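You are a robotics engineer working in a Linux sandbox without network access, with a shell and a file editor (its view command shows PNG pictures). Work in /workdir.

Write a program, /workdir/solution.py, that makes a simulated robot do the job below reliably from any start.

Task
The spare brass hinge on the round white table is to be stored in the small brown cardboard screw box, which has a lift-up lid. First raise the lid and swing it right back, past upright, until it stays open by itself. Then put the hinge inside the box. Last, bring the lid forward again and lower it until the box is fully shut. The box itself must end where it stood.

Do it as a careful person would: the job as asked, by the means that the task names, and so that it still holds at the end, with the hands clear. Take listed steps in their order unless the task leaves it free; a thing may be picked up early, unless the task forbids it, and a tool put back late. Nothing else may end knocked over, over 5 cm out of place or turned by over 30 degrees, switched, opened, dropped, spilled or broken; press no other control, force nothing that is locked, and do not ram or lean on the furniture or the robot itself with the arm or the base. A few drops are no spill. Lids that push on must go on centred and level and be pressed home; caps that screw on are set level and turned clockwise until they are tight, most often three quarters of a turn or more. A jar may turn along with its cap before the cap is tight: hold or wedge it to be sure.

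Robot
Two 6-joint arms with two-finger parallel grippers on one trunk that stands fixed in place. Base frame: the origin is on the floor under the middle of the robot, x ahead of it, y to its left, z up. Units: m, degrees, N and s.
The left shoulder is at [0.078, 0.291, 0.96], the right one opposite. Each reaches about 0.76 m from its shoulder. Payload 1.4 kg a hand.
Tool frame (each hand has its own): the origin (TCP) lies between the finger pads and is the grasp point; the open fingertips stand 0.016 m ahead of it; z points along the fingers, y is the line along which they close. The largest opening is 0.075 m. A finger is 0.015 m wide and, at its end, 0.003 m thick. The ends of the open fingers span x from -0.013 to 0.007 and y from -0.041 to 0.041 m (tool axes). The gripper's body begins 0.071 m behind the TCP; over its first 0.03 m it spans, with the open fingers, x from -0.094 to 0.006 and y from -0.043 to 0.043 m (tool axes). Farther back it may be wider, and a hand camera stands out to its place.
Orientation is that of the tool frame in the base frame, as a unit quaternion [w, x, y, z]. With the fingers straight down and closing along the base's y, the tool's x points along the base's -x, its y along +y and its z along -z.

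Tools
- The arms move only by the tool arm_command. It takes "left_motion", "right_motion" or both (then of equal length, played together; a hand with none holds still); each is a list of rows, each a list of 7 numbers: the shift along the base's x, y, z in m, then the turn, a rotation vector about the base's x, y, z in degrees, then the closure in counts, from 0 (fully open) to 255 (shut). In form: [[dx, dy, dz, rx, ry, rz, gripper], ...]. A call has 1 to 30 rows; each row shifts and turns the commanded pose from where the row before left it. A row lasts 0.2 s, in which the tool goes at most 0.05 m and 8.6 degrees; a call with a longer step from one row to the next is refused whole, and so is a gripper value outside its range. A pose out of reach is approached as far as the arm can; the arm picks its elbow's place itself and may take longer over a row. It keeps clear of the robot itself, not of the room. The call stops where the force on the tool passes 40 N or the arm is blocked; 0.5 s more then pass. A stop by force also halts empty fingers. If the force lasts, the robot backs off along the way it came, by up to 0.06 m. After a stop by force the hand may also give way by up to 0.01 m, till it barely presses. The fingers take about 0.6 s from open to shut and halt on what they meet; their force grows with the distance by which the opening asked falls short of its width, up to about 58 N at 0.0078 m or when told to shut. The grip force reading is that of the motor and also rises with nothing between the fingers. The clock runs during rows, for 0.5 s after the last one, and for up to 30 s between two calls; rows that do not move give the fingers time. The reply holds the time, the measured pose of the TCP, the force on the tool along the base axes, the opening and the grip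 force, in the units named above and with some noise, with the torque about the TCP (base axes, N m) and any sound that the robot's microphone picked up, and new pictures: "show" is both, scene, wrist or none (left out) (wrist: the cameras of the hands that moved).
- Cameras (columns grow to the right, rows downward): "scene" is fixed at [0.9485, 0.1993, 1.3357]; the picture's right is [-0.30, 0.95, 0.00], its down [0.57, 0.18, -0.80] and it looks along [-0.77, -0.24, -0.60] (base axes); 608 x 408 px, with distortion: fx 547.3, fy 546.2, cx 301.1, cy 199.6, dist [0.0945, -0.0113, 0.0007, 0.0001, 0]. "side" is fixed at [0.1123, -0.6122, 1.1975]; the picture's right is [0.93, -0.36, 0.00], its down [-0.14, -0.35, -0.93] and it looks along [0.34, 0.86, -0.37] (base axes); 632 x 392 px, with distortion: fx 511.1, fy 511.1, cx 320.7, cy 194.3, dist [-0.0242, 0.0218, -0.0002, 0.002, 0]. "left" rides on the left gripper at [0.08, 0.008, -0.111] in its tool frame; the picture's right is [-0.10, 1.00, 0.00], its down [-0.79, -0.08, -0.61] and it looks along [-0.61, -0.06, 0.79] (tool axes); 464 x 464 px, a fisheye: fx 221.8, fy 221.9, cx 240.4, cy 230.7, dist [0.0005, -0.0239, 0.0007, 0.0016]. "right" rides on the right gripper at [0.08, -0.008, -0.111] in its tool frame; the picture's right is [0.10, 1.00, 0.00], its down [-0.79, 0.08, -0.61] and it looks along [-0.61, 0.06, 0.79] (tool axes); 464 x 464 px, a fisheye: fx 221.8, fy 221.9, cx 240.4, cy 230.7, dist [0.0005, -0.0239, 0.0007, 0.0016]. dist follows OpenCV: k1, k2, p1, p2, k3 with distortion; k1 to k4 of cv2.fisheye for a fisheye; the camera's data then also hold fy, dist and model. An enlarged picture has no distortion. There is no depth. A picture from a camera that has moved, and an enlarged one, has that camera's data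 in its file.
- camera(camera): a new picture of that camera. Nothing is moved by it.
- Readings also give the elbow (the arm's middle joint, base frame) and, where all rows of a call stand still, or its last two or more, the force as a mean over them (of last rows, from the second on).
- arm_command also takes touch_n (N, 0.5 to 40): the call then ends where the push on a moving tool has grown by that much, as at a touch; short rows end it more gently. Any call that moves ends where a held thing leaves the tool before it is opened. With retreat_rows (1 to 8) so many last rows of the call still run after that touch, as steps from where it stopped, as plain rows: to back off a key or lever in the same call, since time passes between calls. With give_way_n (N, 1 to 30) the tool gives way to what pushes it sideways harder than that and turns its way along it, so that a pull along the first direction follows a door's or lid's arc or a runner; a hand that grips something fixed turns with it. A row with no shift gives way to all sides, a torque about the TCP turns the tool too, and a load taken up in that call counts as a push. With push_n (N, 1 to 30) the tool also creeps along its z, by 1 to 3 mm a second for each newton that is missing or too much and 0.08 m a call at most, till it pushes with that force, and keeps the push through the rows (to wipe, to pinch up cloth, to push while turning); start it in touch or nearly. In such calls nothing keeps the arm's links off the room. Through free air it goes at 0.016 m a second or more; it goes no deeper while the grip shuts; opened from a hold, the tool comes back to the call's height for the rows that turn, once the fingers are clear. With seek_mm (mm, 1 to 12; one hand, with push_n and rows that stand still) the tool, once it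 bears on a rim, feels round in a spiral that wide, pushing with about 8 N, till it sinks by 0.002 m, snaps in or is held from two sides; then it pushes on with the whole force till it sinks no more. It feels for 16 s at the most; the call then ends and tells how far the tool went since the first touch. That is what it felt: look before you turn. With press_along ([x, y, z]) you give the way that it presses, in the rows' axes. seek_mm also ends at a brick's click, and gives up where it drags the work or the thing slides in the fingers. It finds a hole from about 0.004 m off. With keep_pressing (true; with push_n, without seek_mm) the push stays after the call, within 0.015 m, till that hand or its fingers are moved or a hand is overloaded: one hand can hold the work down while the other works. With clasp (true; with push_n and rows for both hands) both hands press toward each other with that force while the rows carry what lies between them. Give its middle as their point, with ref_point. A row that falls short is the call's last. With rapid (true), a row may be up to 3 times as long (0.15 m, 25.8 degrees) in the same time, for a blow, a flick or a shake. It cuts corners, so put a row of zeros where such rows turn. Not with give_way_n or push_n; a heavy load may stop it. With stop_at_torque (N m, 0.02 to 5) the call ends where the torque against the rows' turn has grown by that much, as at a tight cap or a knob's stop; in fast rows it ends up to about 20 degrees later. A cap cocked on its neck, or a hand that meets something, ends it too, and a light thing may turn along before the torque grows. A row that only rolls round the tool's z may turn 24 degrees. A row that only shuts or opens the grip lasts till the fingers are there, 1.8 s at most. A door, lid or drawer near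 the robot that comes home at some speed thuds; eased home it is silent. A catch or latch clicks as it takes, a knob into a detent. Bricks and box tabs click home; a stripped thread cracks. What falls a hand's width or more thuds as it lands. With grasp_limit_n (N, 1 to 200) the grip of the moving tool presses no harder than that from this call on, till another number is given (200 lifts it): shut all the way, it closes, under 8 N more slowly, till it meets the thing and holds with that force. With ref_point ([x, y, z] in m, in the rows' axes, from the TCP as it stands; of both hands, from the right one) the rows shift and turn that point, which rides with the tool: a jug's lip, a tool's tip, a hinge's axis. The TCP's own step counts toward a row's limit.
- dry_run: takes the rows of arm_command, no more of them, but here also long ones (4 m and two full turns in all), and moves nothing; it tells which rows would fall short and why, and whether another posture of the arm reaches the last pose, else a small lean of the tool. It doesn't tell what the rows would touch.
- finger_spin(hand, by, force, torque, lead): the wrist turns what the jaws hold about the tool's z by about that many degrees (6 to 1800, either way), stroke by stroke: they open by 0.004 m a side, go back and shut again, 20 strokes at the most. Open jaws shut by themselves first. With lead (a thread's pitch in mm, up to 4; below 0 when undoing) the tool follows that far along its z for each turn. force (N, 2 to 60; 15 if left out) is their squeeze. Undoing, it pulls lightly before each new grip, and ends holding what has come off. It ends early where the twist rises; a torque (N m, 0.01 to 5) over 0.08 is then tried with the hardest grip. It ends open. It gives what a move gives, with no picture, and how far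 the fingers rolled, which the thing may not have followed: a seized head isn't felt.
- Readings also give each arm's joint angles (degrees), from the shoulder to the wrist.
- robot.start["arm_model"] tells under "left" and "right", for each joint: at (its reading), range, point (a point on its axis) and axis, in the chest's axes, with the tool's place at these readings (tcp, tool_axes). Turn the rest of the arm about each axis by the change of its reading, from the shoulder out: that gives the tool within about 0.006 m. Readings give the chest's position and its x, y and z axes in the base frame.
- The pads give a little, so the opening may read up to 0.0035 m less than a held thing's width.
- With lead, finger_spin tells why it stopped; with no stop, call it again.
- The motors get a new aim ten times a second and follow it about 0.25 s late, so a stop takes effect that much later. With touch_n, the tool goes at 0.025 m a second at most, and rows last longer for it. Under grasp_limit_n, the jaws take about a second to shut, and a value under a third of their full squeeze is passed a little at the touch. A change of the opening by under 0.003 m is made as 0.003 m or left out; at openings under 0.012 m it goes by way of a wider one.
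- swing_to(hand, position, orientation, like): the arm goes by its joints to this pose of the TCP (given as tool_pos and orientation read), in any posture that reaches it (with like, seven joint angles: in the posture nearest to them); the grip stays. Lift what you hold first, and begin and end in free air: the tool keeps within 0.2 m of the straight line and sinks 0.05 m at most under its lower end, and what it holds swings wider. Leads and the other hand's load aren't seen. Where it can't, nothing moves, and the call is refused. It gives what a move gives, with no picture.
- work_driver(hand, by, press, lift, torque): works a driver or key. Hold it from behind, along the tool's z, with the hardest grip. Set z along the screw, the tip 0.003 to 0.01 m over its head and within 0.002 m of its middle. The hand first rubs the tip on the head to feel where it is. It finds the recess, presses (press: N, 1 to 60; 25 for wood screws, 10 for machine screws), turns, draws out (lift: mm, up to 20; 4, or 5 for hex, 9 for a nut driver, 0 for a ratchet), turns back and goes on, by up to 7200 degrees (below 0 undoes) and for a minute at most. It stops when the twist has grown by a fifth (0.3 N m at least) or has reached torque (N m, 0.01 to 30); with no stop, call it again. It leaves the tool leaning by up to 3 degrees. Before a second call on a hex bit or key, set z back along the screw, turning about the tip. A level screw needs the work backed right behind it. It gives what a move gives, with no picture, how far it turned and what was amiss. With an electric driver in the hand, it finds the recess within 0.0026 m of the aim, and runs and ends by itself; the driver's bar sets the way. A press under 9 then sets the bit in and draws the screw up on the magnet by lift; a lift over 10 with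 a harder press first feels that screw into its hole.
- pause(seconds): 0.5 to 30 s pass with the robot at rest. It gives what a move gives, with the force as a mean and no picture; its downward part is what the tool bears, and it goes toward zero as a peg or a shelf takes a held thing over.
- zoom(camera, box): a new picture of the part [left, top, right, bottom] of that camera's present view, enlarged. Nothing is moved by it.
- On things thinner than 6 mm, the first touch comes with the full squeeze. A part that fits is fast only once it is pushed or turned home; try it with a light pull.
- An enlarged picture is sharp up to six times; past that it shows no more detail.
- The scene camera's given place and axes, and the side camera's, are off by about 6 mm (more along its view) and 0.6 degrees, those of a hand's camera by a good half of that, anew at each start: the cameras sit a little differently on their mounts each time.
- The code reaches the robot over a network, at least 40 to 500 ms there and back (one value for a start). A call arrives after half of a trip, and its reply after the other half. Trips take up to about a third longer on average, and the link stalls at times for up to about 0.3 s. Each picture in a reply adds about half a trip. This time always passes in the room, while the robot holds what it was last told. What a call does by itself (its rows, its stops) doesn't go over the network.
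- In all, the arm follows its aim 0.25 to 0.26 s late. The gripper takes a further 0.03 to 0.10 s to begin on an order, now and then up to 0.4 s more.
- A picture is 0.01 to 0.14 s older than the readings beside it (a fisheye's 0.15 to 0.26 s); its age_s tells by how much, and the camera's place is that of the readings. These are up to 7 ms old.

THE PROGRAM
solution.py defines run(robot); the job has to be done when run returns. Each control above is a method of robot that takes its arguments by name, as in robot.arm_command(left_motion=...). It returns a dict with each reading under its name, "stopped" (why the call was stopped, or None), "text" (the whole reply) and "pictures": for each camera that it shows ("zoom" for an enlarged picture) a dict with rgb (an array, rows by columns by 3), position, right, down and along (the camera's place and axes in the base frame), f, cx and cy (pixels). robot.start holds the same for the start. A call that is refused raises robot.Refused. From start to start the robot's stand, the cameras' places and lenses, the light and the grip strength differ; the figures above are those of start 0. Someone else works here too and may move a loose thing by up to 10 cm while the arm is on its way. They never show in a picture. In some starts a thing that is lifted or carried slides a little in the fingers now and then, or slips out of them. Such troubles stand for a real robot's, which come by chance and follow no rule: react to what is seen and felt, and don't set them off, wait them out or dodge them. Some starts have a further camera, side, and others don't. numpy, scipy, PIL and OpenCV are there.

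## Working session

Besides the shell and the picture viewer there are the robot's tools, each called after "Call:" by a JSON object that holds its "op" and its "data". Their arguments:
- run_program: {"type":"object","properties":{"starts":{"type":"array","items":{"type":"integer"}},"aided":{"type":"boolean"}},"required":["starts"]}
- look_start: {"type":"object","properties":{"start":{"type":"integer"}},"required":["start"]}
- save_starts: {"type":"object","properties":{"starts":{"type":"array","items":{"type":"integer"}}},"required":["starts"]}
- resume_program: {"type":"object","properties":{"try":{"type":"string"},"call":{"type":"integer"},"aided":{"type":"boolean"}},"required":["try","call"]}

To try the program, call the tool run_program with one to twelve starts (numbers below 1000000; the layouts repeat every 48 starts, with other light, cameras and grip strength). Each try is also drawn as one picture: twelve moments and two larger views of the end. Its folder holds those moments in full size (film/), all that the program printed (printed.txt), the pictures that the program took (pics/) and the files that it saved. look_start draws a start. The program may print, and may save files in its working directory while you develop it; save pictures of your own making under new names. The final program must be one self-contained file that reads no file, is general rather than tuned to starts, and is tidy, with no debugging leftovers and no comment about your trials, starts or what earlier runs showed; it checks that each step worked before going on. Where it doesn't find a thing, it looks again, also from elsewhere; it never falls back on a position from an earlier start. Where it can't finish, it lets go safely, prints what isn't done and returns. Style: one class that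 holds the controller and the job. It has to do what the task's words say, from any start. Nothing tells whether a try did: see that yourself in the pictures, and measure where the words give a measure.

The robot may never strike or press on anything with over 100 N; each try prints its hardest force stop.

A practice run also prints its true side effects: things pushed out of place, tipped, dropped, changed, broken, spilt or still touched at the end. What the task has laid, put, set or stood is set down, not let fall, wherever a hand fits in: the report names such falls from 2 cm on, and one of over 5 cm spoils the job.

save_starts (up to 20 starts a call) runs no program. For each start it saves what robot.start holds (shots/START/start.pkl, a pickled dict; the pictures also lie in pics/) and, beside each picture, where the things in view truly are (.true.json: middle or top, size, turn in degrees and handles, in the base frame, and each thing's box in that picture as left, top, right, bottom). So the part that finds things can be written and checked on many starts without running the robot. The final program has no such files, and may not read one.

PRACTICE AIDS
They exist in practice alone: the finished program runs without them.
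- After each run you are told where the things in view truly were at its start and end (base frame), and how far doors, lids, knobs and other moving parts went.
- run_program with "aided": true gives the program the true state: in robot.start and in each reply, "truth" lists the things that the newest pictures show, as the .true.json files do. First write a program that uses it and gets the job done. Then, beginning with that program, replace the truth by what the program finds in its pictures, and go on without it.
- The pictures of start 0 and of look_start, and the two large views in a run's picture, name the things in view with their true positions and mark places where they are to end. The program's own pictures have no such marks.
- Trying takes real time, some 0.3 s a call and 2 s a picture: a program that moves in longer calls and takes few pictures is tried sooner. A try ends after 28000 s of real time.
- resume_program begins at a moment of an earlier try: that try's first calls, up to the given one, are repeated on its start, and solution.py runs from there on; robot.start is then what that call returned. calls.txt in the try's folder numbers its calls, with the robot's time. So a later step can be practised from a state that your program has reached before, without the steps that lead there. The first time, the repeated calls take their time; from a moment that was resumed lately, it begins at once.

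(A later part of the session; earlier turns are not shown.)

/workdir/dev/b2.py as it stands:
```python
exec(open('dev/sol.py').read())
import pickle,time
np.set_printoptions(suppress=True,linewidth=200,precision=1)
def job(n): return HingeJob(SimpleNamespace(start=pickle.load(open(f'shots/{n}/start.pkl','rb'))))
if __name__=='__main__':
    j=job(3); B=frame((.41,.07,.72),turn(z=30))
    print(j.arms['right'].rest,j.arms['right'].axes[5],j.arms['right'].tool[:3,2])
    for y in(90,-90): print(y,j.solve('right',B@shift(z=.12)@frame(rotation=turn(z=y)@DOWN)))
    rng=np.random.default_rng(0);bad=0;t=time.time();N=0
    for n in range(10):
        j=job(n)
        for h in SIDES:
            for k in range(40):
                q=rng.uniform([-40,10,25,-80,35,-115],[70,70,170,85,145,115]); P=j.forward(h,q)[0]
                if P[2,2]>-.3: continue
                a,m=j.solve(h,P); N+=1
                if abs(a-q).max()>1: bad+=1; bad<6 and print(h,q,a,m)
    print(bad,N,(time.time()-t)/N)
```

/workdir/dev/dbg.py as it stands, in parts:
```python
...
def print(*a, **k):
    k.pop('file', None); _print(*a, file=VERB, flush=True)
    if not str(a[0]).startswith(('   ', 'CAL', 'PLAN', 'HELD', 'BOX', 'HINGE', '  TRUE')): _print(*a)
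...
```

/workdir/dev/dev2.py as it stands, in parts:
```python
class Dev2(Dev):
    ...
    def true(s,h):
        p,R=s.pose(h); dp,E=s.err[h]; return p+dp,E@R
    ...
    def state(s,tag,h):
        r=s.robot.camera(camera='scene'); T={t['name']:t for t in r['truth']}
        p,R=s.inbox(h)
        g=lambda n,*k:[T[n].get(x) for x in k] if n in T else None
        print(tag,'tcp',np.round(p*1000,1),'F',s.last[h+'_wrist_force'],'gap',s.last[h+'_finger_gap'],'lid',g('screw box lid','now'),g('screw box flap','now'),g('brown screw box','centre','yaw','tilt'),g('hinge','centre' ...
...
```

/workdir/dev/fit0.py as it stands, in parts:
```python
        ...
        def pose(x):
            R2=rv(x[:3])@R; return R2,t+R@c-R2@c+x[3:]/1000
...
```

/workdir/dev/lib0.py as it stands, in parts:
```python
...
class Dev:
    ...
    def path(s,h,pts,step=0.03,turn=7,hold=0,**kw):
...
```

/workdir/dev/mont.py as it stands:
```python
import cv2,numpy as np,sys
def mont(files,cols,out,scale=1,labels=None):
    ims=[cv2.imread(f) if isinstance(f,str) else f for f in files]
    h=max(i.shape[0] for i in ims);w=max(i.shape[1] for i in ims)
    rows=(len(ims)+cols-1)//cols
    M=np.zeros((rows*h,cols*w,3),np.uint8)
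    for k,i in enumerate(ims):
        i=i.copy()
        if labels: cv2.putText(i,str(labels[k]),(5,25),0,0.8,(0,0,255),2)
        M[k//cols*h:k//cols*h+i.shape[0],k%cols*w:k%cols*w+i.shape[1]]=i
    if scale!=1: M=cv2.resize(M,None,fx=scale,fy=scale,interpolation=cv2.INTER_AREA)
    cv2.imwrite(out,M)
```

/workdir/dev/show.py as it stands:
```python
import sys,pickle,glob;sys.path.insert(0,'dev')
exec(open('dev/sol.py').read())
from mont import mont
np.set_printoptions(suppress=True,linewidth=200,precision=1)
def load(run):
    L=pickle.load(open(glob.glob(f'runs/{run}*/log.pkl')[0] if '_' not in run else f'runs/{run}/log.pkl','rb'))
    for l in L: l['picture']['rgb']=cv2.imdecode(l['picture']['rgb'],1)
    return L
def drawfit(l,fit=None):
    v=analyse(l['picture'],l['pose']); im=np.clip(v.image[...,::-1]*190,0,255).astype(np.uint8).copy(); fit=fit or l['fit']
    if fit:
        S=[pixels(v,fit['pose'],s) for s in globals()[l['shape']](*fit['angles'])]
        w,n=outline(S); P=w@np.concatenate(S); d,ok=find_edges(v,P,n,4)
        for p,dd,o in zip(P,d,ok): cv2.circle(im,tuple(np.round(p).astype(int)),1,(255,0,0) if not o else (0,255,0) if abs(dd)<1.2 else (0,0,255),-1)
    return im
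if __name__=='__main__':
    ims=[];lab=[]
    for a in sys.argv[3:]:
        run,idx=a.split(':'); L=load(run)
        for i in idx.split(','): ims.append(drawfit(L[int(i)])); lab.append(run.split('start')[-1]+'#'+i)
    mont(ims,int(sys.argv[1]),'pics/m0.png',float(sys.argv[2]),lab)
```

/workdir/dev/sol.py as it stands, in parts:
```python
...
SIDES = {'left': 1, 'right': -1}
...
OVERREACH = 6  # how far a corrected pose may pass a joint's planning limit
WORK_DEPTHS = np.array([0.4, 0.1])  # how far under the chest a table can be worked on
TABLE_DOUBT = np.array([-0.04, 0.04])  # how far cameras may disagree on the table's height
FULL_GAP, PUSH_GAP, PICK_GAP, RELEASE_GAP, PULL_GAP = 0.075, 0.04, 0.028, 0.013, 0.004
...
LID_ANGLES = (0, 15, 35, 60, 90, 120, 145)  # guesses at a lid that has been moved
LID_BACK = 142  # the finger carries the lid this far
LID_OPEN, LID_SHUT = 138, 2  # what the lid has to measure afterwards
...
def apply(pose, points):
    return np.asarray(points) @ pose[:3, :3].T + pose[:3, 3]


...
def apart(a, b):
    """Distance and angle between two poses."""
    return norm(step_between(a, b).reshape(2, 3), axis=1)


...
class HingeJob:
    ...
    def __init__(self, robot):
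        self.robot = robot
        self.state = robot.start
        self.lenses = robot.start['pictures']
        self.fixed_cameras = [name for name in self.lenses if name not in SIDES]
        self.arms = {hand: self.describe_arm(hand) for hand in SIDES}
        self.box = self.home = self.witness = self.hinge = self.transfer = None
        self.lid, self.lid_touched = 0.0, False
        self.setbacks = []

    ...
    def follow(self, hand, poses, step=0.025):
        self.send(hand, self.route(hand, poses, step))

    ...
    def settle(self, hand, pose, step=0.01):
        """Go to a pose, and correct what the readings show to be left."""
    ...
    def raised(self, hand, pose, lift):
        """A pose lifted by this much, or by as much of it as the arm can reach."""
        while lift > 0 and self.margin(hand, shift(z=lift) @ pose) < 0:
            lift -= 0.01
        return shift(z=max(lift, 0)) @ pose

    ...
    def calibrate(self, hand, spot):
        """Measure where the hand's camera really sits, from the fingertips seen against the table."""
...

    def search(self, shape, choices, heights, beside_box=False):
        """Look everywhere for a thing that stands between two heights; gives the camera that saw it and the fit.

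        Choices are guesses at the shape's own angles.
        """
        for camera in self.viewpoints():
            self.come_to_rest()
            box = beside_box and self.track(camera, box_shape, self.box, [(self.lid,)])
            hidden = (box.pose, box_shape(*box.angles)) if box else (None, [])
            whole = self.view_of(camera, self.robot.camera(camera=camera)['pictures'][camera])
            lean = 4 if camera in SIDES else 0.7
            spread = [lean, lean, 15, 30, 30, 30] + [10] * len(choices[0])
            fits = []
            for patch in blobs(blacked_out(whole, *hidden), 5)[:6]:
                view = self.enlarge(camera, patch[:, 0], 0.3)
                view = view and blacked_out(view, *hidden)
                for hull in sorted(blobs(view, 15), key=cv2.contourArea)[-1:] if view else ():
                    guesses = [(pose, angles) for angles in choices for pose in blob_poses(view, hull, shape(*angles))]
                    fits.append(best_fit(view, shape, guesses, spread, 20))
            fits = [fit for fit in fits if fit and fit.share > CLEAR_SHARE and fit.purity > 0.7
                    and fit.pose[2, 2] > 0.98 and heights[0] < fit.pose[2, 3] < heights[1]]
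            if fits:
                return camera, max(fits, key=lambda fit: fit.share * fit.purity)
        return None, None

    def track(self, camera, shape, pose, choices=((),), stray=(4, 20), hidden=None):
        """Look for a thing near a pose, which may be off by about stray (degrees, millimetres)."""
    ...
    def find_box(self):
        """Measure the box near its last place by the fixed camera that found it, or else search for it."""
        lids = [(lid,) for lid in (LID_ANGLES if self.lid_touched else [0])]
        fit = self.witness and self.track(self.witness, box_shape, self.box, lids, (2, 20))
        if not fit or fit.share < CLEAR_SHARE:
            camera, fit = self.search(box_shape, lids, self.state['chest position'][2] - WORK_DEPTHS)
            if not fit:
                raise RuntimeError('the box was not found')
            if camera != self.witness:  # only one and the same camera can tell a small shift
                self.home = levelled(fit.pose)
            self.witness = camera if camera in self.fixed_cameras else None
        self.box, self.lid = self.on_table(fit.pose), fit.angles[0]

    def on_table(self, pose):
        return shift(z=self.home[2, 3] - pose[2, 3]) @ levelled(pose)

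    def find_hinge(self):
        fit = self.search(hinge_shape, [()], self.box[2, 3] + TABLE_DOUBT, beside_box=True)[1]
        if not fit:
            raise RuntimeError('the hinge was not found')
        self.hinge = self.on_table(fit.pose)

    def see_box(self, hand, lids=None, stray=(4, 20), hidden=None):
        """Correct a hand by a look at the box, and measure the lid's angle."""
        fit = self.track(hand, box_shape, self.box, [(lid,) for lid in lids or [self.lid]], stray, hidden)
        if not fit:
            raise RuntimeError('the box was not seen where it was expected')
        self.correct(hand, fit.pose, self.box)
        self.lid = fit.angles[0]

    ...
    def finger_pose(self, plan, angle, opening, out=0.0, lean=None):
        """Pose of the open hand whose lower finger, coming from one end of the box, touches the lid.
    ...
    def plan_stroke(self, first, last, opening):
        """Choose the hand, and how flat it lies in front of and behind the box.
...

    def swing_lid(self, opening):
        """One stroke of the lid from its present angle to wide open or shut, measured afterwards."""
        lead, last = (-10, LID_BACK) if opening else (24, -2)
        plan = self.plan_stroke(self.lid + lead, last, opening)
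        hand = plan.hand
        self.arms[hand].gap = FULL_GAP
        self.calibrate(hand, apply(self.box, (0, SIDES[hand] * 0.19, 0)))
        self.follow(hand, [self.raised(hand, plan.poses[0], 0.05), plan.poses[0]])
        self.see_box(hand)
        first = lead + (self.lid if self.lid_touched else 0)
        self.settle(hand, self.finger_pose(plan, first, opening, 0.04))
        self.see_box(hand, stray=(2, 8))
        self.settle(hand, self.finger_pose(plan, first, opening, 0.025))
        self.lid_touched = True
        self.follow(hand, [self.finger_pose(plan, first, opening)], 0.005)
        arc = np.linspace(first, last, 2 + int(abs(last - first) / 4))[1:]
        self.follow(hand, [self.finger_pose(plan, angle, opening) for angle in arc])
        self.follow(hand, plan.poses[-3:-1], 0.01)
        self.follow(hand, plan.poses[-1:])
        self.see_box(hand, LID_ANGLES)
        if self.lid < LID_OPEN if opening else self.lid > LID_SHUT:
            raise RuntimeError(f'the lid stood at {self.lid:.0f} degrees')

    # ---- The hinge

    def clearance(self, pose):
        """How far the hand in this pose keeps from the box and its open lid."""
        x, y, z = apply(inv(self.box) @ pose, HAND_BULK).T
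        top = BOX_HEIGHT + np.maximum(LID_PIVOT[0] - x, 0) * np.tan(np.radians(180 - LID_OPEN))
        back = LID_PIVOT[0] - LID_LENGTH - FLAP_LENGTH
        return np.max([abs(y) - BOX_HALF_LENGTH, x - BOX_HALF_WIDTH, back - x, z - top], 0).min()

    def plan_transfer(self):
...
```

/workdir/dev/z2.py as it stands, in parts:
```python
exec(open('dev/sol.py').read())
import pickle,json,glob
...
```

```bash
cd /workdir; awk '/^PLAN/{p=1} p' runs/039_start1003/verbose.txt | cut -c1-190 | head -62
```

```text
PLAN ('right', '[ 0.  0. 18.] [0. 0. 0.]', array([11.8, 11.8, 89.4]), 14)
   go r t=65 [ 86.4 178.8 150. ] err [-1.8  0.3  0.6] [-0.2  0.5 -0.1] lag [ 0.3  0.8 -0.5  0.8 -0.1 -0.2] Fz 0.3 gap 0.075
   go r t=68 [ 89.2 218.7 150. ] err [ 0.8  0.7 -0.1] [ 0.1 -0.1 -0.1] lag [-0.1  0.7 -0.6  0.3  0.2 -0.3] Fz -0.4 gap 0.075
CAL right [-1.1  1.8 -2. ]
   go r t=74 [  4.7   0.  137.4] err [-0.1  1.3 -1. ] [ 0.1 -0.4  0.1] lag [ 0.4 -0.2  1.  -0.9  0.4  0.6] Fz 0.7 gap 0.075
   fit#10 box n=121 share 0.62 purity 0.86 [-2.1]
   corr right [ -4.5  16.  -11.1] [-2.5 -2.5  0.5] tot [ 12.  -11.5 -11.1] [0.9 3.4 0.5]
   BRASS False
   keep#11
   go r t=79 [ 36.6 182.4 118. ] err [-0.1  0.3  1. ] [-0.1  0.1 -0. ] lag [-0.1  0.9 -0.5  0.4 -0.2 -0.2] Fz -0.8 gap 0.0285
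   fit#12 hinge n=160 share 0.96 purity 0.96 []
   corr right [-5.3 -5.   9.2] [ 2.2 -2.4  0. ] tot [14.  -4.5 -1.9] [-2.2  4.3  0.4]
   go r t=83 [ 23.  183.1  68. ] err [ 1.1  0.1 -0.4] [ 0.  -0.3 -0.2] lag [-0.2  0.7  0.4 -0.5 -0.4 -0.4] Fz 1.4 gap 0.0285
   fit#13 hinge n=192 share 0.86 purity 0.96 []
   corr right [-0.6  0.2  0.8] [-0.1 -0.5  0. ] tot [14.6 -4.4 -1. ] [-2.4  4.8  0.5]
   go r t=86 [ 23.  182.6  38. ] err [-0.5 -0.5  1. ] [ 0.  -0.1  0.2] lag [-0.   0.6  0.9 -0.8 -0.3 -0.2] Fz 2.0 gap 0.0285
   fit#14 hinge n=189 share 0.84 purity 0.98 []
   corr right [ 0.1 -0.   0. ] [0.  0.1 0. ] tot [14.5 -4.4 -1. ] [-2.3  4.7  0.5]
   low 1.3,1,23 0.2,0,20 1.9,-0,16 3.3,1,11 -0.7,0,11 -3.4,-0,10 1.7,0,7 1.0,0,7 0.8,-0,6 0.7,-0,6 0.2,1,5 0.1,0,5 0.2,-0,5 0.2,-0,5 0.1,-0,4 -0.0,-0,4 -0.1,0,4 Fz 11.1
   go r t=111 [ 23.2 180.5  58. ] err [-0.6  1.2 -3.6] [ 0.1 -0.6 -0. ] lag [ 0.2 -1.9  1.  -0.5  0.2  0.3] Fz -2.0 gap 0.0057
   fit#15 hinge n=184 share 0.79 purity 0.96 []
HELD [ 0.9  0.8 19.6] [-1.6  1.5 -0.1] 0.0057
  TRUE picked lid [148.7] [1.1] box [[0.409, 0.069, 0.745], 121.0, 0] hinge [[0.471, -0.078, 0.757], 90.0, 1]
   go r t=117 [  4.3 120.9 107. ] err [ 3.3  1.3 -5.1] [ 0.2 -0.9  0.2] lag [ 0.3 -1.2  0.3 -0.7 -0.4  0.5] Fz -0.7 gap 0.0057
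   fit#16 hinge n=178 share 0.77 purity 0.94 []
HELD [ 0.9  4.1 18.7] [-4.9  1.7 -0.4] 0.0057
   go r t=122 [ -2.2   0.9 109. ] err [ 1.7  2.2 -3.1] [ 0.4 -0.3  0. ] lag [ 0.3  0.7 -0.9  0.4 -0.   0.4] Fz -1.4 gap 0.0057
   fit#17 box n=56 share 0.29 purity 0.84 [2.4]
   FAIL put_hinge the box was not seen where it was expected
Setback: the box was not seen where it was expected.
   go r t=129 [ 26.5 184.9  26.2] err [ 0.8  2.  -1.4] [ 0.3  0.1 -0.2] lag [-0.1  0.9 -0.2  0.3 -0.6 -0.3] Fz 0.9 gap 0.0057
   low 3.7,1,13 0.0,1,12 -0.2,-0,10 2.0,0,4 0.0,-0,3 -1.0,-0,3 -1.8,0,3 -1.6,0,2 -1.4,0,2 -1.7,0,1 Fz 4.8
   go r t=145 [ 27.4 187.7  62.3] err [-1.9  1.1 -2.1] [ 0.  -0.2  0.1] lag [-0.1 -1.6  0.9 -0.2 -0.3 -0.1] Fz -2.1 gap 0.0126
   go r t=147 [ 25.5 188.7 160. ] err [-15.    2.2  -0.1] [ 0.2  3.3 -0.1] lag [ 0.   0.2  0.6  3.1 -0.2  0.1] Fz -4.5 gap 0.0126
   go r t=151 [340.8 303.7 279. ] err [-0.7 -0.   2.7] [0.4 0.1 0.2] lag [-0.5 -0.6  1.  -0.  -0.4 -0.3] Fz 2.7 gap 0.0126
  TRUE let go lid [148.7] [1.1] box [[0.409, 0.069, 0.745], 121.0, 0] hinge [[0.472, -0.075, 0.723], 92.0, 0]
   fit#18 box n=63 share 0.52 purity 0.91 [59.5]
   fit#19 box n=111 share 0.74 purity 0.96 [150.4]
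   fit#20 box n=121 share 0.75 purity 0.98 [148.4]
BOX [0.416, 0.076, 0.721] yaw 30.6 148.4 scene off [2.2 1.2]
   go r t=154 [ 4.7 -0.  97.4] err [-340.4 -291.8  184.2] [ -15.8   -9.5 -119.6] lag [-0.5 -0.6  1.   0.  -0.4 -0.3] Fz 2.1 gap 0.0126
   FAIL hinge_in_box a pose is beyond the reach of the right arm
Setback: a pose is beyond the reach of the right arm.
  TRUE let go lid [148.7] [1.1] box [[0.409, 0.069, 0.745], 121.0, 0] hinge [[0.472, -0.075, 0.723], 92.0, 0]
   fit#21 box n=101 share 0.78 purity 1.00 [148.7]
BOX [0.415, 0.076, 0.721] yaw 30.6 148.7 scene off [2.2 1.3]
   go r t=160 [ 4.7 -0.  97.4] err [-340.9 -291.7  184.1] [ -15.9   -9.3 -119.6] lag [-0.5 -0.6  1.  -0.1 -0.4 -0.3] Fz 2.2 gap 0.0126
   FAIL hinge_in_box a pose is beyond the reach of the right arm
Setback: a pose is beyond the reach of the right arm.
  TRUE let go lid [148.7] [1.1] box [[0.409, 0.069, 0.745], 121.0, 0] hinge [[0.472, -0.075, 0.723], 92.0, 0]
   fit#22 box n=100 share 0.77 purity 1.00 [148.6]
BOX [0.415, 0.076, 0.721] yaw 30.6 148.6 scene off [2.1 1.3]
   go r t=163 [ 4.7  0.  97.4] err [-340.9 -291.7  184. ] [ -15.9   -9.3 -119.6] lag [-0.5 -0.6  0.9 -0.  -0.4 -0.3] Fz 1.9 gap 0.0126
   FAIL hinge_in_box a pose is beyond the reach of the right arm
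Setback: a pose is beyond the reach of the right arm.
  TRUE let go lid [148.7] [1.1] box [[0.409, 0.069, 0.745], 121.0, 0] hinge [[0.472, -0.075, 0.723], 92.0, 0]
   fit#23 box n=100 share 0.77 purity 1.00 [148.8]
BOX [0.415, 0.076, 0.721] yaw 30.6 148.8 scene off [2.2 1.3]
   go r t=167 [ 4.7  0.  97.4] err [-340.8 -291.7  184.2] [ -15.9   -9.3 -119.6] lag [-0.5 -0.6  1.  -0.1 -0.4 -0.3] Fz 0.6 gap 0.0126
   FAIL hinge_in_box a pose is beyond the reach of the right arm
Setback: a pose is beyond the reach of the right arm.
  TRUE let go lid [148.7] [1.1] box [[0.409, 0.069, 0.745], 121.0, 0] hinge [[0.472, -0.075, 0.723], 92.0, 0]
```

```bash
cd /workdir; awk '/^PLAN/{exit} 1' runs/039_start1003/verbose.txt | grep -v "   go\|corr" | cut -c1-190; python3 dev/show.py 4 0.7 039_start1003:0,5,6,7,8,10,18,21
```

```text
   fit#0 box n=132 share 0.74 purity 0.97 [-1.9]
   fit#1 box n=135 share 0.81 purity 0.97 [-1.1]
BOX [0.417, 0.077, 0.721] yaw 29.4 -1.1 scene off [0. 0.]
   dry 1 ['every row is in reach']
STROKE left (70, 68) 9
CAL left [-0.2  1.2 -2.1]
   fit#2 box n=136 share 0.89 purity 0.94 [-1.]
   fit#3 box n=161 share 0.90 purity 0.94 [-1.3]
   fit#4 box n=110 share 0.79 purity 0.95 [149.5]
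LID 149.5
  TRUE  lid [148.7] [1.1] box [[0.409, 0.069, 0.745], 121.0, 0] hinge [[0.47, -0.076, 0.723], 90.0, 0]
  TRUE let go lid [148.7] [1.1] box [[0.409, 0.069, 0.745], 121.0, 0] hinge [[0.47, -0.076, 0.723], 90.0, 0]
   fit#5 box n=68 share 0.53 purity 0.97 [120.]
   fit#6 box n=126 share 0.79 purity 0.97 [16.]
   fit#7 box n=94 share 0.56 purity 0.85 [0.4]
BOX [0.415, 0.088, 0.721] yaw -149.6 0.4 scene off [ 10.7 179. ]
   fit#8 box n=85 share 0.56 purity 0.84 [-0.2]
   fit#9 hinge n=158 share 0.98 purity 0.98 []
HINGE [0.476, -0.088, 0.721] yaw -0.8
   dry 1 ['every row is in reach']
```

View /workdir/pics/m0.png

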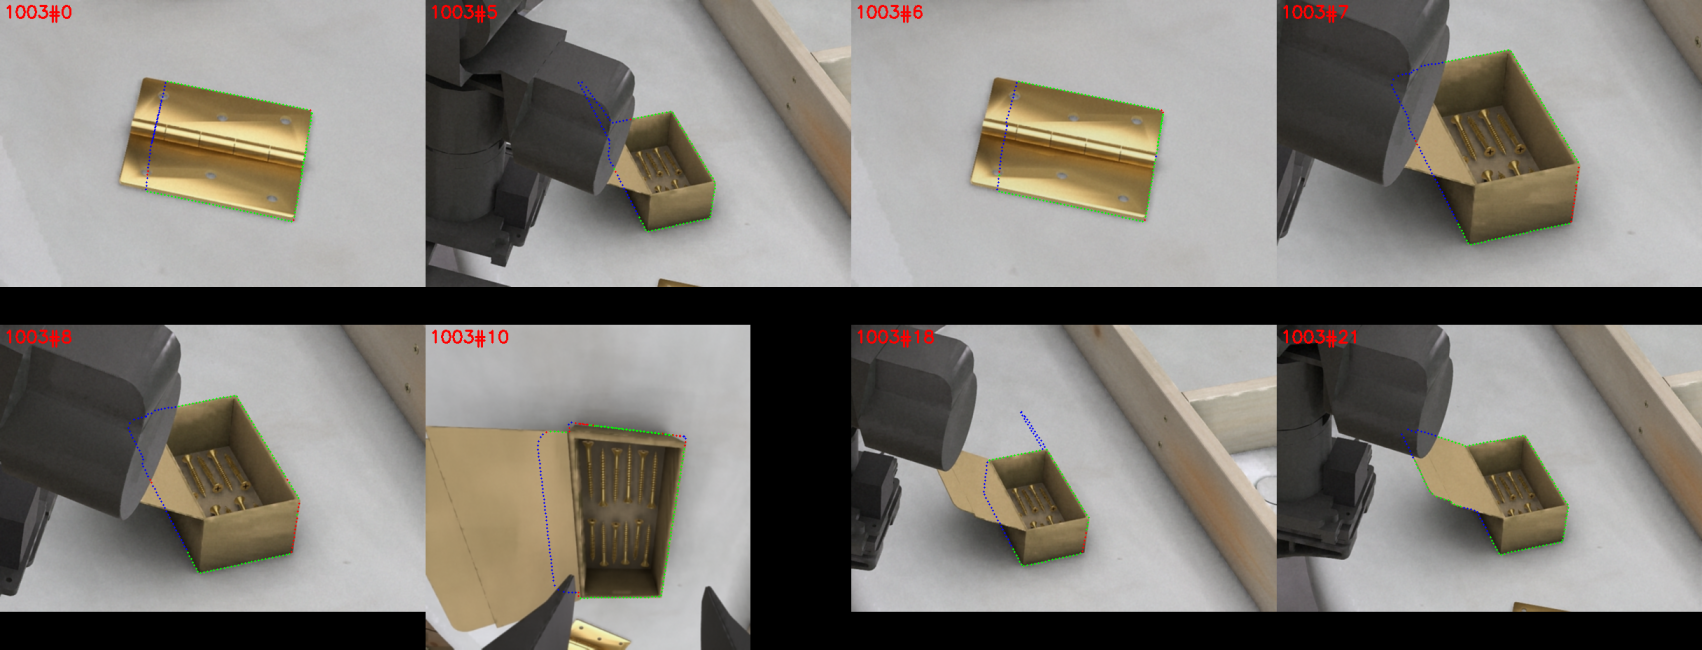

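```bash
cd /workdir; cat runs/0[23]*/verbose.txt | grep "^BOX" | awk '{for(i=1;i<=NF;i++) if($i=="off") print $(i-1)}' | sort | uniq -c; cat > dev/c1.py <<'E'
import sys;sys.path.insert(0,'dev')
from b2 import *
import json,glob
rows=[]
for n in range(60):
    j=job(n); T=json.load(open(glob.glob(f'shots/{n}/pics/*scene.true.json')[0])); T=T if isinstance(T,list) else T.get('things',T)
    b=[t for t in T if t['name']=='brown screw box']
    if not b: print(n,'no box'); continue
    b=np.array(b[0]['centre']); c=np.array(j.lenses['scene']['position']); d=(c-b)/norm(c-b)
    dist=[]
    for h in SIDES:
        p=j.arms[h].points[1]+[0.2,SIDES[h]*0.06,0.04]
        dist.append(min(norm(np.cross(p+[0,0,z]-b,d)) if (p+[0,0,z]-b)@d>0 else 9 for z in (0,.1,.2,.3)))
    rows.append((min(dist),n,np.round(c,2).tolist(),np.round(b[:2],2).tolist(),round(np.degrees(np.arctan2(d[1],d[0]))),len(j.fixed_cameras)))
for r in sorted(rows)[:12]: print('%.2f'%r[0],*r[1:])
print(np.histogram([r[4] for r in rows],bins=range(-180,181,30))[0])
c=json.load(open('runs/038_start1003/pics/000_scene.json')); print(c.get('position'), j.arms['right'].points[1])
E
python3 dev/c1.py
```

```text
    158 scene
      9 side
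0.02 59 [0.19, 0.64, 1.27] [0.41, 0.07] 111 2
0.04 41 [0.21, 0.61, 1.34] [0.41, 0.07] 110 2
0.07 8 [0.28, -0.59, 1.29] [0.46, 0.07] -105 2
0.09 13 [-0.14, -0.61, 1.36] [0.38, -0.2] -142 2
0.10 23 [-0.07, 0.58, 1.28] [0.41, 0.07] 133 2
0.11 50 [0.03, -0.6, 1.31] [0.36, 0.02] -118 2
0.19 30 [0.64, -0.53, 1.44] [0.38, -0.2] -52 2
0.20 49 [0.67, -0.48, 1.45] [0.38, -0.2] -43 2
0.21 1 [0.68, -0.47, 1.44] [0.38, -0.2] -41 2
0.22 21 [0.71, -0.6, 1.31] [0.38, -0.2] -50 2
0.22 57 [0.73, -0.53, 1.36] [0.38, -0.2] -42 2
0.23 27 [0.74, -0.52, 1.35] [0.38, -0.2] -41 2
[ 0  1  2  0 11 25 17  1  0  2  1  0]
[0.5036, -0.8208, 1.5609] [ 0.1 -0.3  1. ]
```

```bash
cd /workdir; python3 - <<'E'
s=open('dev/sol.py').read()
def rep(a,b):
    global s
    assert s.count(a)==1,(a,s.count(a)); s=s.replace(a,b)
rep("WORK_DEPTHS = np.array([0.4, 0.1])  #","WORK_DEPTHS = (0.1, 0.4)  #")
rep("TABLE_DOUBT = np.array([-0.04, 0.04])  #","TABLE_DOUBT = 0.04  #")
rep("self.lid, self.lid_touched = 0.0, False","self.lid, self.lid_known = 0.0, True")
rep('''    def search(self, shape, choices, heights, beside_box=False):
        """Look everywhere for a thing that stands between two heights; gives the camera that saw it and the fit.
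''','''    def search(self, shape, choices, plausible, beside_box=False):
        """Look everywhere for a thing that stands upright in a plausible pose; gives the camera and the fit.
''')
rep("and heights[0] < fit.pose[2, 3] < heights[1]]","and plausible(fit.pose)]")
a=s.index('        lids = [(lid,) for lid in (LID_ANGLES if self.lid_touched'); b=s.index("            if not fit:\n                raise RuntimeError('the box was not found')")
s=s[:a]+'''        def plausible(pose):
            depth = self.state['chest position'][2] - pose[2, 3]
            return WORK_DEPTHS[0] < depth < WORK_DEPTHS[1] and (self.box is None or apart(pose, self.box)[1] < 90)

        lids = [(lid,) for lid in ([self.lid] if self.lid_known else LID_ANGLES)]
        fit = self.witness and self.track(self.witness, box_shape, self.box, lids, (2, 20))
        if not fit:
            camera, fit = self.search(box_shape, lids, plausible)
'''+s[b:]
rep("        self.box, self.lid = self.on_table(fit.pose), fit.angles[0]\n","        self.box = self.on_table(fit.pose)\n")
rep('''        fit = self.search(hinge_shape, [()], self.box[2, 3] + TABLE_DOUBT, beside_box=True)[1]
''','''        def plausible(pose):
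            return abs(pose[2, 3] - self.box[2, 3]) < TABLE_DOUBT

        fit = self.search(hinge_shape, [()], plausible, beside_box=True)[1]
''')
a=s.index("    def swing_lid(self, opening):"); b=s.index("    # ---- The hinge\n")
s=s[:a]+'''    def stroke(self, plan, lead, last, opening):
        """Bring the finger in at this lead from the lid's present angle, and carry the lid along its arc."""
        hand = plan.hand
        self.follow(hand, [self.raised(hand, plan.poses[0], 0.05), plan.poses[0]])
        self.see_box(hand)
        first = lead + (self.lid if self.lid > LID_AJAR else 0)
        self.settle(hand, self.finger_pose(plan, first, opening, 0.04))
        self.see_box(hand, stray=(2, 8))
        self.settle(hand, self.finger_pose(plan, first, opening, 0.025))
        self.lid_known = False
        self.follow(hand, [self.finger_pose(plan, first, opening)], 0.005)
        arc = np.linspace(first, last, 2 + int(abs(last - first) / 4))[1:]
        self.follow(hand, [self.finger_pose(plan, angle, opening) for angle in arc])
        self.follow(hand, plan.poses[-3:-1], 0.01)

    def swing_lid(self, opening):
        """Swing the lid wide open or shut, and measure it; after a stroke that broke off, only measure it."""
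        lead, last = (-10, LID_BACK) if opening else (24, -2)
        plan = self.plan_stroke(self.lid + lead, last, opening)
        hand = plan.hand
        self.arms[hand].gap = FULL_GAP
        self.calibrate(hand, apply(self.box, (0, SIDES[hand] * 0.19, 0)))
        if self.lid_known:
            self.stroke(plan, lead, last, opening)
        self.follow(hand, plan.poses[-1:])
        self.see_box(hand, LID_ANGLES)
        self.lid_known = True
        if self.lid < LID_OPEN if opening else self.lid > LID_SHUT:
            raise RuntimeError(f'the lid stood at {self.lid:.0f} degrees')

'''+s[b:]
rep("LID_BACK = 142  #","LID_AJAR = 5  # a lid that measures less lies on the rim\nLID_BACK = 142  #")
open('dev/sol.py','w').write(s)
E
grep -n lid_touched dev/*.py | grep -v sol_v; awk 'length>120{print FILENAME":"FNR": "length}' dev/sol.py; cat dev/sol.py dev/dbg.py > solution.py
```

```text
dev/m4.py:9:    elif s.stack[-1:] == ['swing_lid'] and s.lid_touched:
```

Call:
{"op": "run_program", "data": {"starts": [1003,59,41,8,13,23,50], "aided": true}}

```text
start 1003: the program ran to its end; ended at 193 s after 136 calls; force stops 0; side effects: none; picture: runs/040_start1003/film.png
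truly, at the start (base frame, m): screw box lid middle [0.408, 0.069, 0.771], turned to -0.0 degrees (shut 0.0, open 150.0); hinge middle [0.47, -0.076, 0.723], turned 90.0 degrees; brown screw box middle [0.41, 0.07, 0.745], turned 120.0 degrees; screw box flap middle [0.446, 0.091, 0.77], turned to 4.0 degrees (shut 90.0, open 0.0)
truly, at the end (base frame, m): screw box lid middle [0.409, 0.063, 0.771], turned to -0.0 degrees (shut 0.0, open 150.0); hinge middle [0.401, 0.057, 0.735], turned -147.0 degrees; brown screw box middle [0.412, 0.065, 0.745], turned 123.0 degrees; long rail middle [0.515, -0.531, 0.83], turned 180.0 degrees; screw box flap middle [0.446, 0.087, 0.771], turned to 1.5 degrees (shut 90.0, open 0.0); long rail middle [0.53, -0.528, 0.81], turned -180.0 degrees; short rail middle [0.36, -0.65, 0.81], turned -179.0 degrees; corner block middle [0.08, -0.645, 0.822], turned 98.0 degrees
truly, parts that move: screw box lid turns from 0 (shut) to 150 (open) degrees: -0 at the start, -0 to 149.4 on the way, -0 at the end; screw box flap turns from 90 (shut) to 0 (open) degrees: 4 at the start, 1.2 to 4 on the way, 1.5 at the end
STROKE left (70, 68) 9
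LID 149.9
STROKE left (62, 50) 10
LID 0.1
The hinge is in the shut box.

start 59: the program ran to its end; ended at 284 s after 177 calls; force stops 0; side effects: none; picture: runs/040_start59/film.png
truly, at the start (base frame, m): screw box lid middle [0.408, 0.069, 0.771], turned to -0.0 degrees (shut 0.0, open 150.0); hinge middle [0.47, -0.076, 0.723], turned 90.0 degrees; brown screw box middle [0.41, 0.07, 0.745], turned 120.0 degrees; screw box flap middle [0.446, 0.091, 0.77], turned to 4.0 degrees (shut 90.0, open 0.0)
truly, at the end (base frame, m): screw box lid middle [0.408, 0.069, 0.771], turned to -0.0 degrees (shut 0.0, open 150.0); hinge middle [0.47, -0.076, 0.723], turned 90.0 degrees; brown screw box middle [0.41, 0.07, 0.745], turned 120.0 degrees; long rail middle [0.515, -0.531, 0.83], turned 180.0 degrees; long rail middle [0.53, -0.528, 0.81], turned -180.0 degrees; short rail middle [0.36, -0.65, 0.81], turned -179.0 degrees; screw box flap middle [0.446, 0.091, 0.77], turned to 4.0 degrees (shut 90.0, open 0.0); corner block middle [0.08, -0.645, 0.822], turned 98.0 degrees; corner block middle [0.005, -0.65, 0.822], turned 85.0 degrees
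truly, parts that move: screw box lid turns from 0 (shut) to 150 (open) degrees: -0 at the start, -0 to -0 on the way, -0 at the end; screw box flap turns from 90 (shut) to 0 (open) degrees: 4 at the start, 4 to 4 on the way, 4 at the end
STROKE right (62, 50) 6
Setback: the box was not seen where it was expected.
STROKE right (62, 50) 8
Setback: the box was not seen where it was expected.
STROKE right (55, 42) 13
Setback: the box was not seen where it was expected.
STROKE right (50, 36) 14
Setback: the box was not seen where it was expected.
STROKE right (62, 50) 7
Setback: the box was not seen where it was expected.
STROKE right (55, 42) 13
Setback: the box was not seen where it was expected.
STROKE right (50, 36) 14
Setback: the box was not seen where it was expected.
STROKE right (62, 50) 7
Setback: the box was not seen where it was expected.
STROKE right (55, 42) 13
Setback: the box was not seen where it was expected.
STROKE right (50, 36) 14
Setback: the box was not seen where it was expected.
STROKE right (62, 50) 7
Setback: the box was not seen where it was expected.
STROKE right (55, 42) 13
Setback: the box was not seen where it was expected.
STROKE left (55, 42) 8
Setback: the left arm stopped: out of reach.
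STROKE right (62, 50) 5
Setback: the box was not seen where it was expected.
STROKE right (62, 50) 7
Setback: the box was not seen where it was expected.
Not done: opening the lid, putting the hinge into the box, shutting the lid, leaving the box where it stood

start 41: the program ran to its end; ended at 227 s after 154 calls; force stops 0; side effects: none; picture: runs/040_start41/film.png
truly, at the start (base frame, m): screw box lid middle [0.408, 0.069, 0.771], turned to -0.0 degrees (shut 0.0, open 150.0); hinge middle [0.47, -0.076, 0.723], turned 90.0 degrees; brown screw box middle [0.41, 0.07, 0.745], turned 120.0 degrees; screw box flap middle [0.446, 0.091, 0.77], turned to 4.0 degrees (shut 90.0, open 0.0)
truly, at the end (base frame, m): screw box lid middle [0.408, 0.063, 0.771], turned to -0.0 degrees (shut 0.0, open 150.0); hinge middle [0.399, 0.059, 0.735], turned -147.0 degrees; brown screw box middle [0.41, 0.065, 0.745], turned 123.0 degrees; long rail middle [0.515, -0.531, 0.83], turned 180.0 degrees; long rail middle [0.53, -0.528, 0.81], turned -180.0 degrees; short rail middle [0.36, -0.65, 0.81], turned -179.0 degrees; screw box flap middle [0.445, 0.087, 0.771], turned to 1.4 degrees (shut 90.0, open 0.0); wood screw middle [0.373, 0.076, 0.727], turned -56.0 degrees; wood screw middle [0.383, 0.078, 0.726], turned 123.0 degrees; corner block middle [0.08, -0.645, 0.822], turned 98.0 degrees; corner block middle [0.005, -0.65, 0.822], turned 85.0 degrees
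truly, parts that move: screw box lid turns from 0 (shut) to 150 (open) degrees: -0 at the start, -0 to 147.4 on the way, -0 at the end; screw box flap turns from 90 (shut) to 0 (open) degrees: 4 at the start, 0.7 to 4 on the way, 1.4 at the end
STROKE left (70, 68) 7
LID 148.4
STROKE left (68, 55) 10
LID -0.3
The hinge is in the shut box.

start 8: the program ran to its end; ended at 245 s after 143 calls; force stops 0; side effects: none; picture: runs/040_start8/film.png
truly, at the start (base frame, m): screw box lid middle [0.458, 0.069, 0.771], turned to -0.0 degrees (shut 0.0, open 150.0); hinge middle [0.52, -0.076, 0.723], turned 90.0 degrees; brown screw box middle [0.46, 0.07, 0.745], turned 120.0 degrees; screw box flap middle [0.496, 0.091, 0.77], turned to 4.0 degrees (shut 90.0, open 0.0)
truly, at the end (base frame, m): screw box lid middle [0.458, 0.063, 0.771], turned to -0.0 degrees (shut 0.0, open 150.0); hinge middle [0.448, 0.059, 0.735], turned -148.0 degrees; brown screw box middle [0.46, 0.065, 0.745], turned 122.0 degrees; corner block middle [0.13, -0.645, 0.822], turned 98.0 degrees; long rail middle [0.565, -0.531, 0.83], turned 180.0 degrees; short rail middle [0.41, -0.65, 0.81], turned -179.0 degrees; screw box flap middle [0.495, 0.086, 0.771], turned to 1.4 degrees (shut 90.0, open 0.0); long rail middle [0.58, -0.528, 0.81], turned -180.0 degrees; corner block middle [0.055, -0.65, 0.822], turned 85.0 degrees
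truly, parts that move: screw box lid turns from 0 (shut) to 150 (open) degrees: -0 at the start, -0 to 147.6 on the way, -0 at the end; screw box flap turns from 90 (shut) to 0 (open) degrees: 4 at the start, 0.6 to 4 on the way, 1.4 at the end
STROKE left (70, 68) 17
LID 148.3
STROKE left (70, 62) 12
LID -0.4
The hinge is in the shut box.

start 13: the program ran to its end; ended at 182 s after 137 calls; force stops 0; side effects: none; picture: runs/040_start13/film.png
truly, at the start (base frame, m): screw box lid middle [0.372, -0.204, 0.771], turned to -0.0 degrees (shut 0.0, open 150.0); hinge middle [0.314, -0.351, 0.723], turned 45.0 degrees; brown screw box middle [0.375, -0.205, 0.745], turned 75.0 degrees; screw box flap middle [0.415, -0.216, 0.77], turned to 4.0 degrees (shut 90.0, open 0.0)
truly, at the end (base frame, m): screw box lid middle [0.369, -0.205, 0.771], turned to -0.0 degrees (shut 0.0, open 150.0); hinge middle [0.357, -0.203, 0.735], turned 167.0 degrees; brown screw box middle [0.371, -0.206, 0.745], turned 77.0 degrees; screw box flap middle [0.411, -0.215, 0.771], turned to 1.5 degrees (shut 90.0, open 0.0); long rail middle [0.024, -0.704, 0.83], turned 135.0 degrees
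truly, parts that move: screw box lid turns from 0 (shut) to 150 (open) degrees: -0 at the start, -0 to 143.2 on the way, -0 at the end; screw box flap turns from 90 (shut) to 0 (open) degrees: 4 at the start, 1.2 to 4 on the way, 1.5 at the end
STROKE left (70, 68) 25
LID 144.1
STROKE left (70, 68) 26
LID -0.3
The hinge is in the shut box.

start 23: the program ran to its end; ended at 195 s after 152 calls; force stops 0; side effects: none; picture: runs/040_start23/film.png
truly, at the start (base frame, m): screw box lid middle [0.408, 0.069, 0.771], turned to -0.0 degrees (shut 0.0, open 150.0); hinge middle [0.47, -0.076, 0.723], turned 90.0 degrees; brown screw box middle [0.41, 0.07, 0.745], turned 120.0 degrees; screw box flap middle [0.446, 0.091, 0.77], turned to 4.0 degrees (shut 90.0, open 0.0)
truly, at the end (base frame, m): screw box lid middle [0.41, 0.064, 0.771], turned to -0.0 degrees (shut 0.0, open 150.0); hinge middle [0.402, 0.057, 0.735], turned -148.0 degrees; brown screw box middle [0.412, 0.065, 0.745], turned 121.0 degrees; long rail middle [0.515, -0.531, 0.83], turned 180.0 degrees; long rail middle [0.53, -0.528, 0.81], turned -180.0 degrees; short rail middle [0.36, -0.65, 0.81], turned -179.0 degrees; screw box flap middle [0.448, 0.087, 0.771], turned to 1.4 degrees (shut 90.0, open 0.0); wood screw middle [0.394, 0.085, 0.727], turned -60.0 degrees; wood screw middle [0.376, 0.077, 0.727], turned -57.0 degrees; wood screw middle [0.386, 0.08, 0.726], turned 122.0 degrees; corner block middle [0.08, -0.645, 0.822], turned 98.0 degrees
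truly, parts that move: screw box lid turns from 0 (shut) to 150 (open) degrees: -0 at the start, -0 to 149.8 on the way, -0 at the end; screw box flap turns from 90 (shut) to 0 (open) degrees: 4 at the start, 0.5 to 4 on the way, 1.4 at the end
STROKE left (70, 68) 7
LID 150.9
STROKE left (62, 50) 14
LID -0.2
The hinge is in the shut box.

start 50: the program ran to its end; ended at 172 s after 137 calls; force stops 0; side effects: none; picture: runs/040_start50/film.png
truly, at the start (base frame, m): screw box lid middle [0.358, 0.019, 0.771], turned to -0.0 degrees (shut 0.0, open 150.0); hinge middle [0.42, -0.126, 0.723], turned 90.0 degrees; brown screw box middle [0.36, 0.02, 0.745], turned 120.0 degrees; screw box flap middle [0.396, 0.041, 0.77], turned to 4.0 degrees (shut 90.0, open 0.0)
truly, at the end (base frame, m): screw box lid middle [0.356, 0.019, 0.771], turned to -0.0 degrees (shut 0.0, open 150.0); hinge middle [0.347, 0.013, 0.735], turned -150.0 degrees; brown screw box middle [0.358, 0.02, 0.745], turned 120.0 degrees; long rail middle [0.465, -0.581, 0.83], turned 180.0 degrees; long rail middle [0.48, -0.578, 0.81], turned -180.0 degrees; screw box flap middle [0.394, 0.041, 0.771], turned to 1.4 degrees (shut 90.0, open 0.0); short rail middle [0.31, -0.7, 0.81], turned -179.0 degrees; corner block middle [0.03, -0.695, 0.822], turned 98.0 degrees
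truly, parts that move: screw box lid turns from 0 (shut) to 150 (open) degrees: -0 at the start, -0 to 147.3 on the way, -0 at the end; screw box flap turns from 90 (shut) to 0 (open) degrees: 4 at the start, 0 to 4 on the way, 1.4 at the end
STROKE left (68, 55) 6
LID 148.7
STROKE right (68, 55) 7
LID -0.3
The hinge is in the shut box.
```

```bash
cd /workdir; grep -v "   go\|corr\|dry" runs/040_start59/verbose.txt | cut -c1-170 | head -24; grep "^BOX" runs/040_start{1003,41,8,13,23,50}/verbose.txt | cut -c10-; grep -n "out of reach" -B4 runs/040_start59/verbose.txt | cut -c1-200| head; python3 dev/show.py 4 0.7 040_start59:0,1,2,3
```

```text
   fit#0 box n=58 share 0.44 purity 0.97 [7.]
   fit#1 box n=27 share 0.21 purity 0.68 [-1.4]
   fit#2 box n=36 share 0.24 purity 0.90 [14.4]
   fit#3 box n=69 share 0.47 purity 0.82 [4.2]
   fit#4 box n=20 share 0.32 purity 1.00 [0.]
   fit#5 box n=74 share 0.61 purity 0.93 [0.1]
   fit#6 box n=86 share 0.67 purity 0.80 [9.4]
   fit#7 box n=26 share 0.31 purity 0.93 [0.]
   fit#8 box n=34 share 0.24 purity 1.00 [-0.6]
   fit#9 box n=30 share 0.18 purity 0.64 [-0.]
BOX [0.345, 0.056, 0.691] yaw 29.6 0.0 side off [0. 0.]
STROKE right (62, 50) 6
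CAL right [0.3 2.8 2.9]
   fit#10 box n=28 share 0.19 purity 0.85 [-0.9]
   FAIL swing_lid the box was not seen where it was expected
Setback: the box was not seen where it was expected.
  TRUE let go lid [-0.0] [4.0] box [[0.41, 0.07, 0.745], 120.0, 0] hinge [[0.47, -0.076, 0.723], 90.0, 0]
   fit#11 box n=94 share 0.68 purity 0.81 [9.6]
BOX [0.344, 0.056, 0.691] yaw 29.5 0.0 side off [0.7 0.1]
STROKE right (62, 50) 8
CAL right [0.3 2.8 2.9]
   fit#12 box n=25 share 0.16 purity 0.86 [-1.1]
   FAIL swing_lid the box was not seen where it was expected
Setback: the box was not seen where it was expected.
start1003/verbose.txt:BOX [0.417, 0.078, 0.721] yaw 29.4 0.0 scene off [0. 0.]
start1003/verbose.txt:BOX [0.416, 0.08, 0.721] yaw 30.0 149.9 scene off [2.7 0.6]
start1003/verbose.txt:BOX [0.416, 0.08, 0.721] yaw 30.3 150.5 scene off [2.5 0.9]
start1003/verbose.txt:BOX [0.419, 0.073, 0.721] yaw 31.9 0.1 scene off [4.5 2.5]
start41/verbose.txt:BOX [0.411, 0.077, 0.716] yaw 30.1 0.0 side off [0. 0.]
start41/verbose.txt:BOX [0.41, 0.076, 0.716] yaw 30.4 148.4 side off [1.3 0.4]
start41/verbose.txt:BOX [0.41, 0.076, 0.716] yaw 30.7 148.2 side off [1.4 0.7]
start41/verbose.txt:BOX [0.413, 0.071, 0.716] yaw 32.8 -0.3 side off [6.1 2.7]
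start8/verbose.txt:BOX [0.458, 0.069, 0.716] yaw 30.0 0.0 side off [0. 0.]
start8/verbose.txt:BOX [0.456, 0.067, 0.716] yaw 30.8 148.3 side off [2.2 0.8]
start8/verbose.txt:BOX [0.454, 0.066, 0.716] yaw 31.4 148.4 side off [4.3 1.4]
start8/verbose.txt:BOX [0.456, 0.063, 0.716] yaw 31.6 -0.4 side off [6.1 1.6]
start13/verbose.txt:BOX [0.375, -0.194, 0.715] yaw -15.0 0.0 scene off [0. 0.]
start13/verbose.txt:BOX [0.373, -0.194, 0.715] yaw -14.4 144.1 scene off [1.8 0.6]
start13/verbose.txt:BOX [0.372, -0.194, 0.715] yaw -14.1 144.5 scene off [3.6 1. ]
start13/verbose.txt:BOX [0.372, -0.195, 0.715] yaw -12.9 -0.3 scene off [3.7 2.2]
start23/verbose.txt:BOX [0.413, 0.07, 0.711] yaw 30.4 0.0 scene off [0. 0.]
start23/verbose.txt:BOX [0.414, 0.068, 0.711] yaw 30.5 150.9 scene off [2.4 0.1]
start23/verbose.txt:BOX [0.415, 0.068, 0.711] yaw 30.2 151.5 scene off [2.5 0.2]
start23/verbose.txt:BOX [0.416, 0.064, 0.711] yaw 31.8 -0.2 scene off [7.3 1.4]
start50/verbose.txt:BOX [0.365, 0.024, 0.726] yaw 30.2 0.0 scene off [0. 0.]
start50/verbose.txt:BOX [0.365, 0.023, 0.726] yaw 30.8 148.7 scene off [0.2 0.6]
start50/verbose.txt:BOX [0.365, 0.024, 0.726] yaw 30.9 148.8 scene off [0.4 0.7]
start50/verbose.txt:BOX [0.363, 0.024, 0.726] yaw 30.3 -0.3 scene off [2.1 0.1]
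175-BOX [0.344, 0.056, 0.691] yaw 29.5 0.0 side off [0.7 0.1]
176-   dry 1 ['every row is in reach']
177-STROKE left (55, 42) 8
178-   go l t=246 [-31.5 228.9 150. ] err [24.9 12.6 34.6] [-0.2  0.1  4.6] lag [0. 0. 0. 0. 0. 0.] Fz 1.8 gap 0.075
179:   FAIL calibrate the left arm stopped: out of reach
180:   FAIL swing_lid the left arm stopped: out of reach
181:Setback: the left arm stopped: out of reach.
```

View /workdir/pics/m0.png

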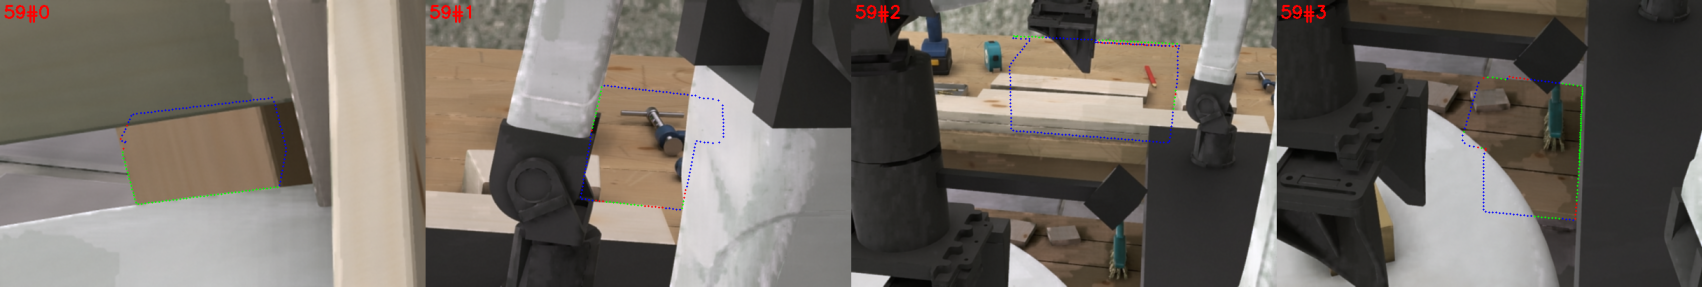

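```bash
cd /workdir; python3 dev/show.py 3 0.8 040_start59:5,6,10; python3 - <<'E'
import sys; sys.path.insert(0,'dev')
import cv2,glob,numpy as np
fs=[f for f in sorted(glob.glob('runs/040_start59/pics/*.png')) if 'scene' in f or 'side' in f][:4]; print(fs)
from mont import mont
mont([cv2.imread(f) for f in fs],4,'pics/m1.png',0.7,[f.split('/')[-1][:8] for f in fs])
a,b=cv2.imread('pics/m0.png'),cv2.imread('pics/m1.png'); w=max(a.shape[1],b.shape[1])
cv2.imwrite('pics/m2.png',np.vstack([np.pad(x,((0,0),(0,w-x.shape[1]),(0,0))) for x in (a,b)]))
E
```

```text
['runs/040_start59/pics/000_scene.png', 'runs/040_start59/pics/000_side.png', 'runs/040_start59/pics/006_scene.png', 'runs/040_start59/pics/014_side.png']
```

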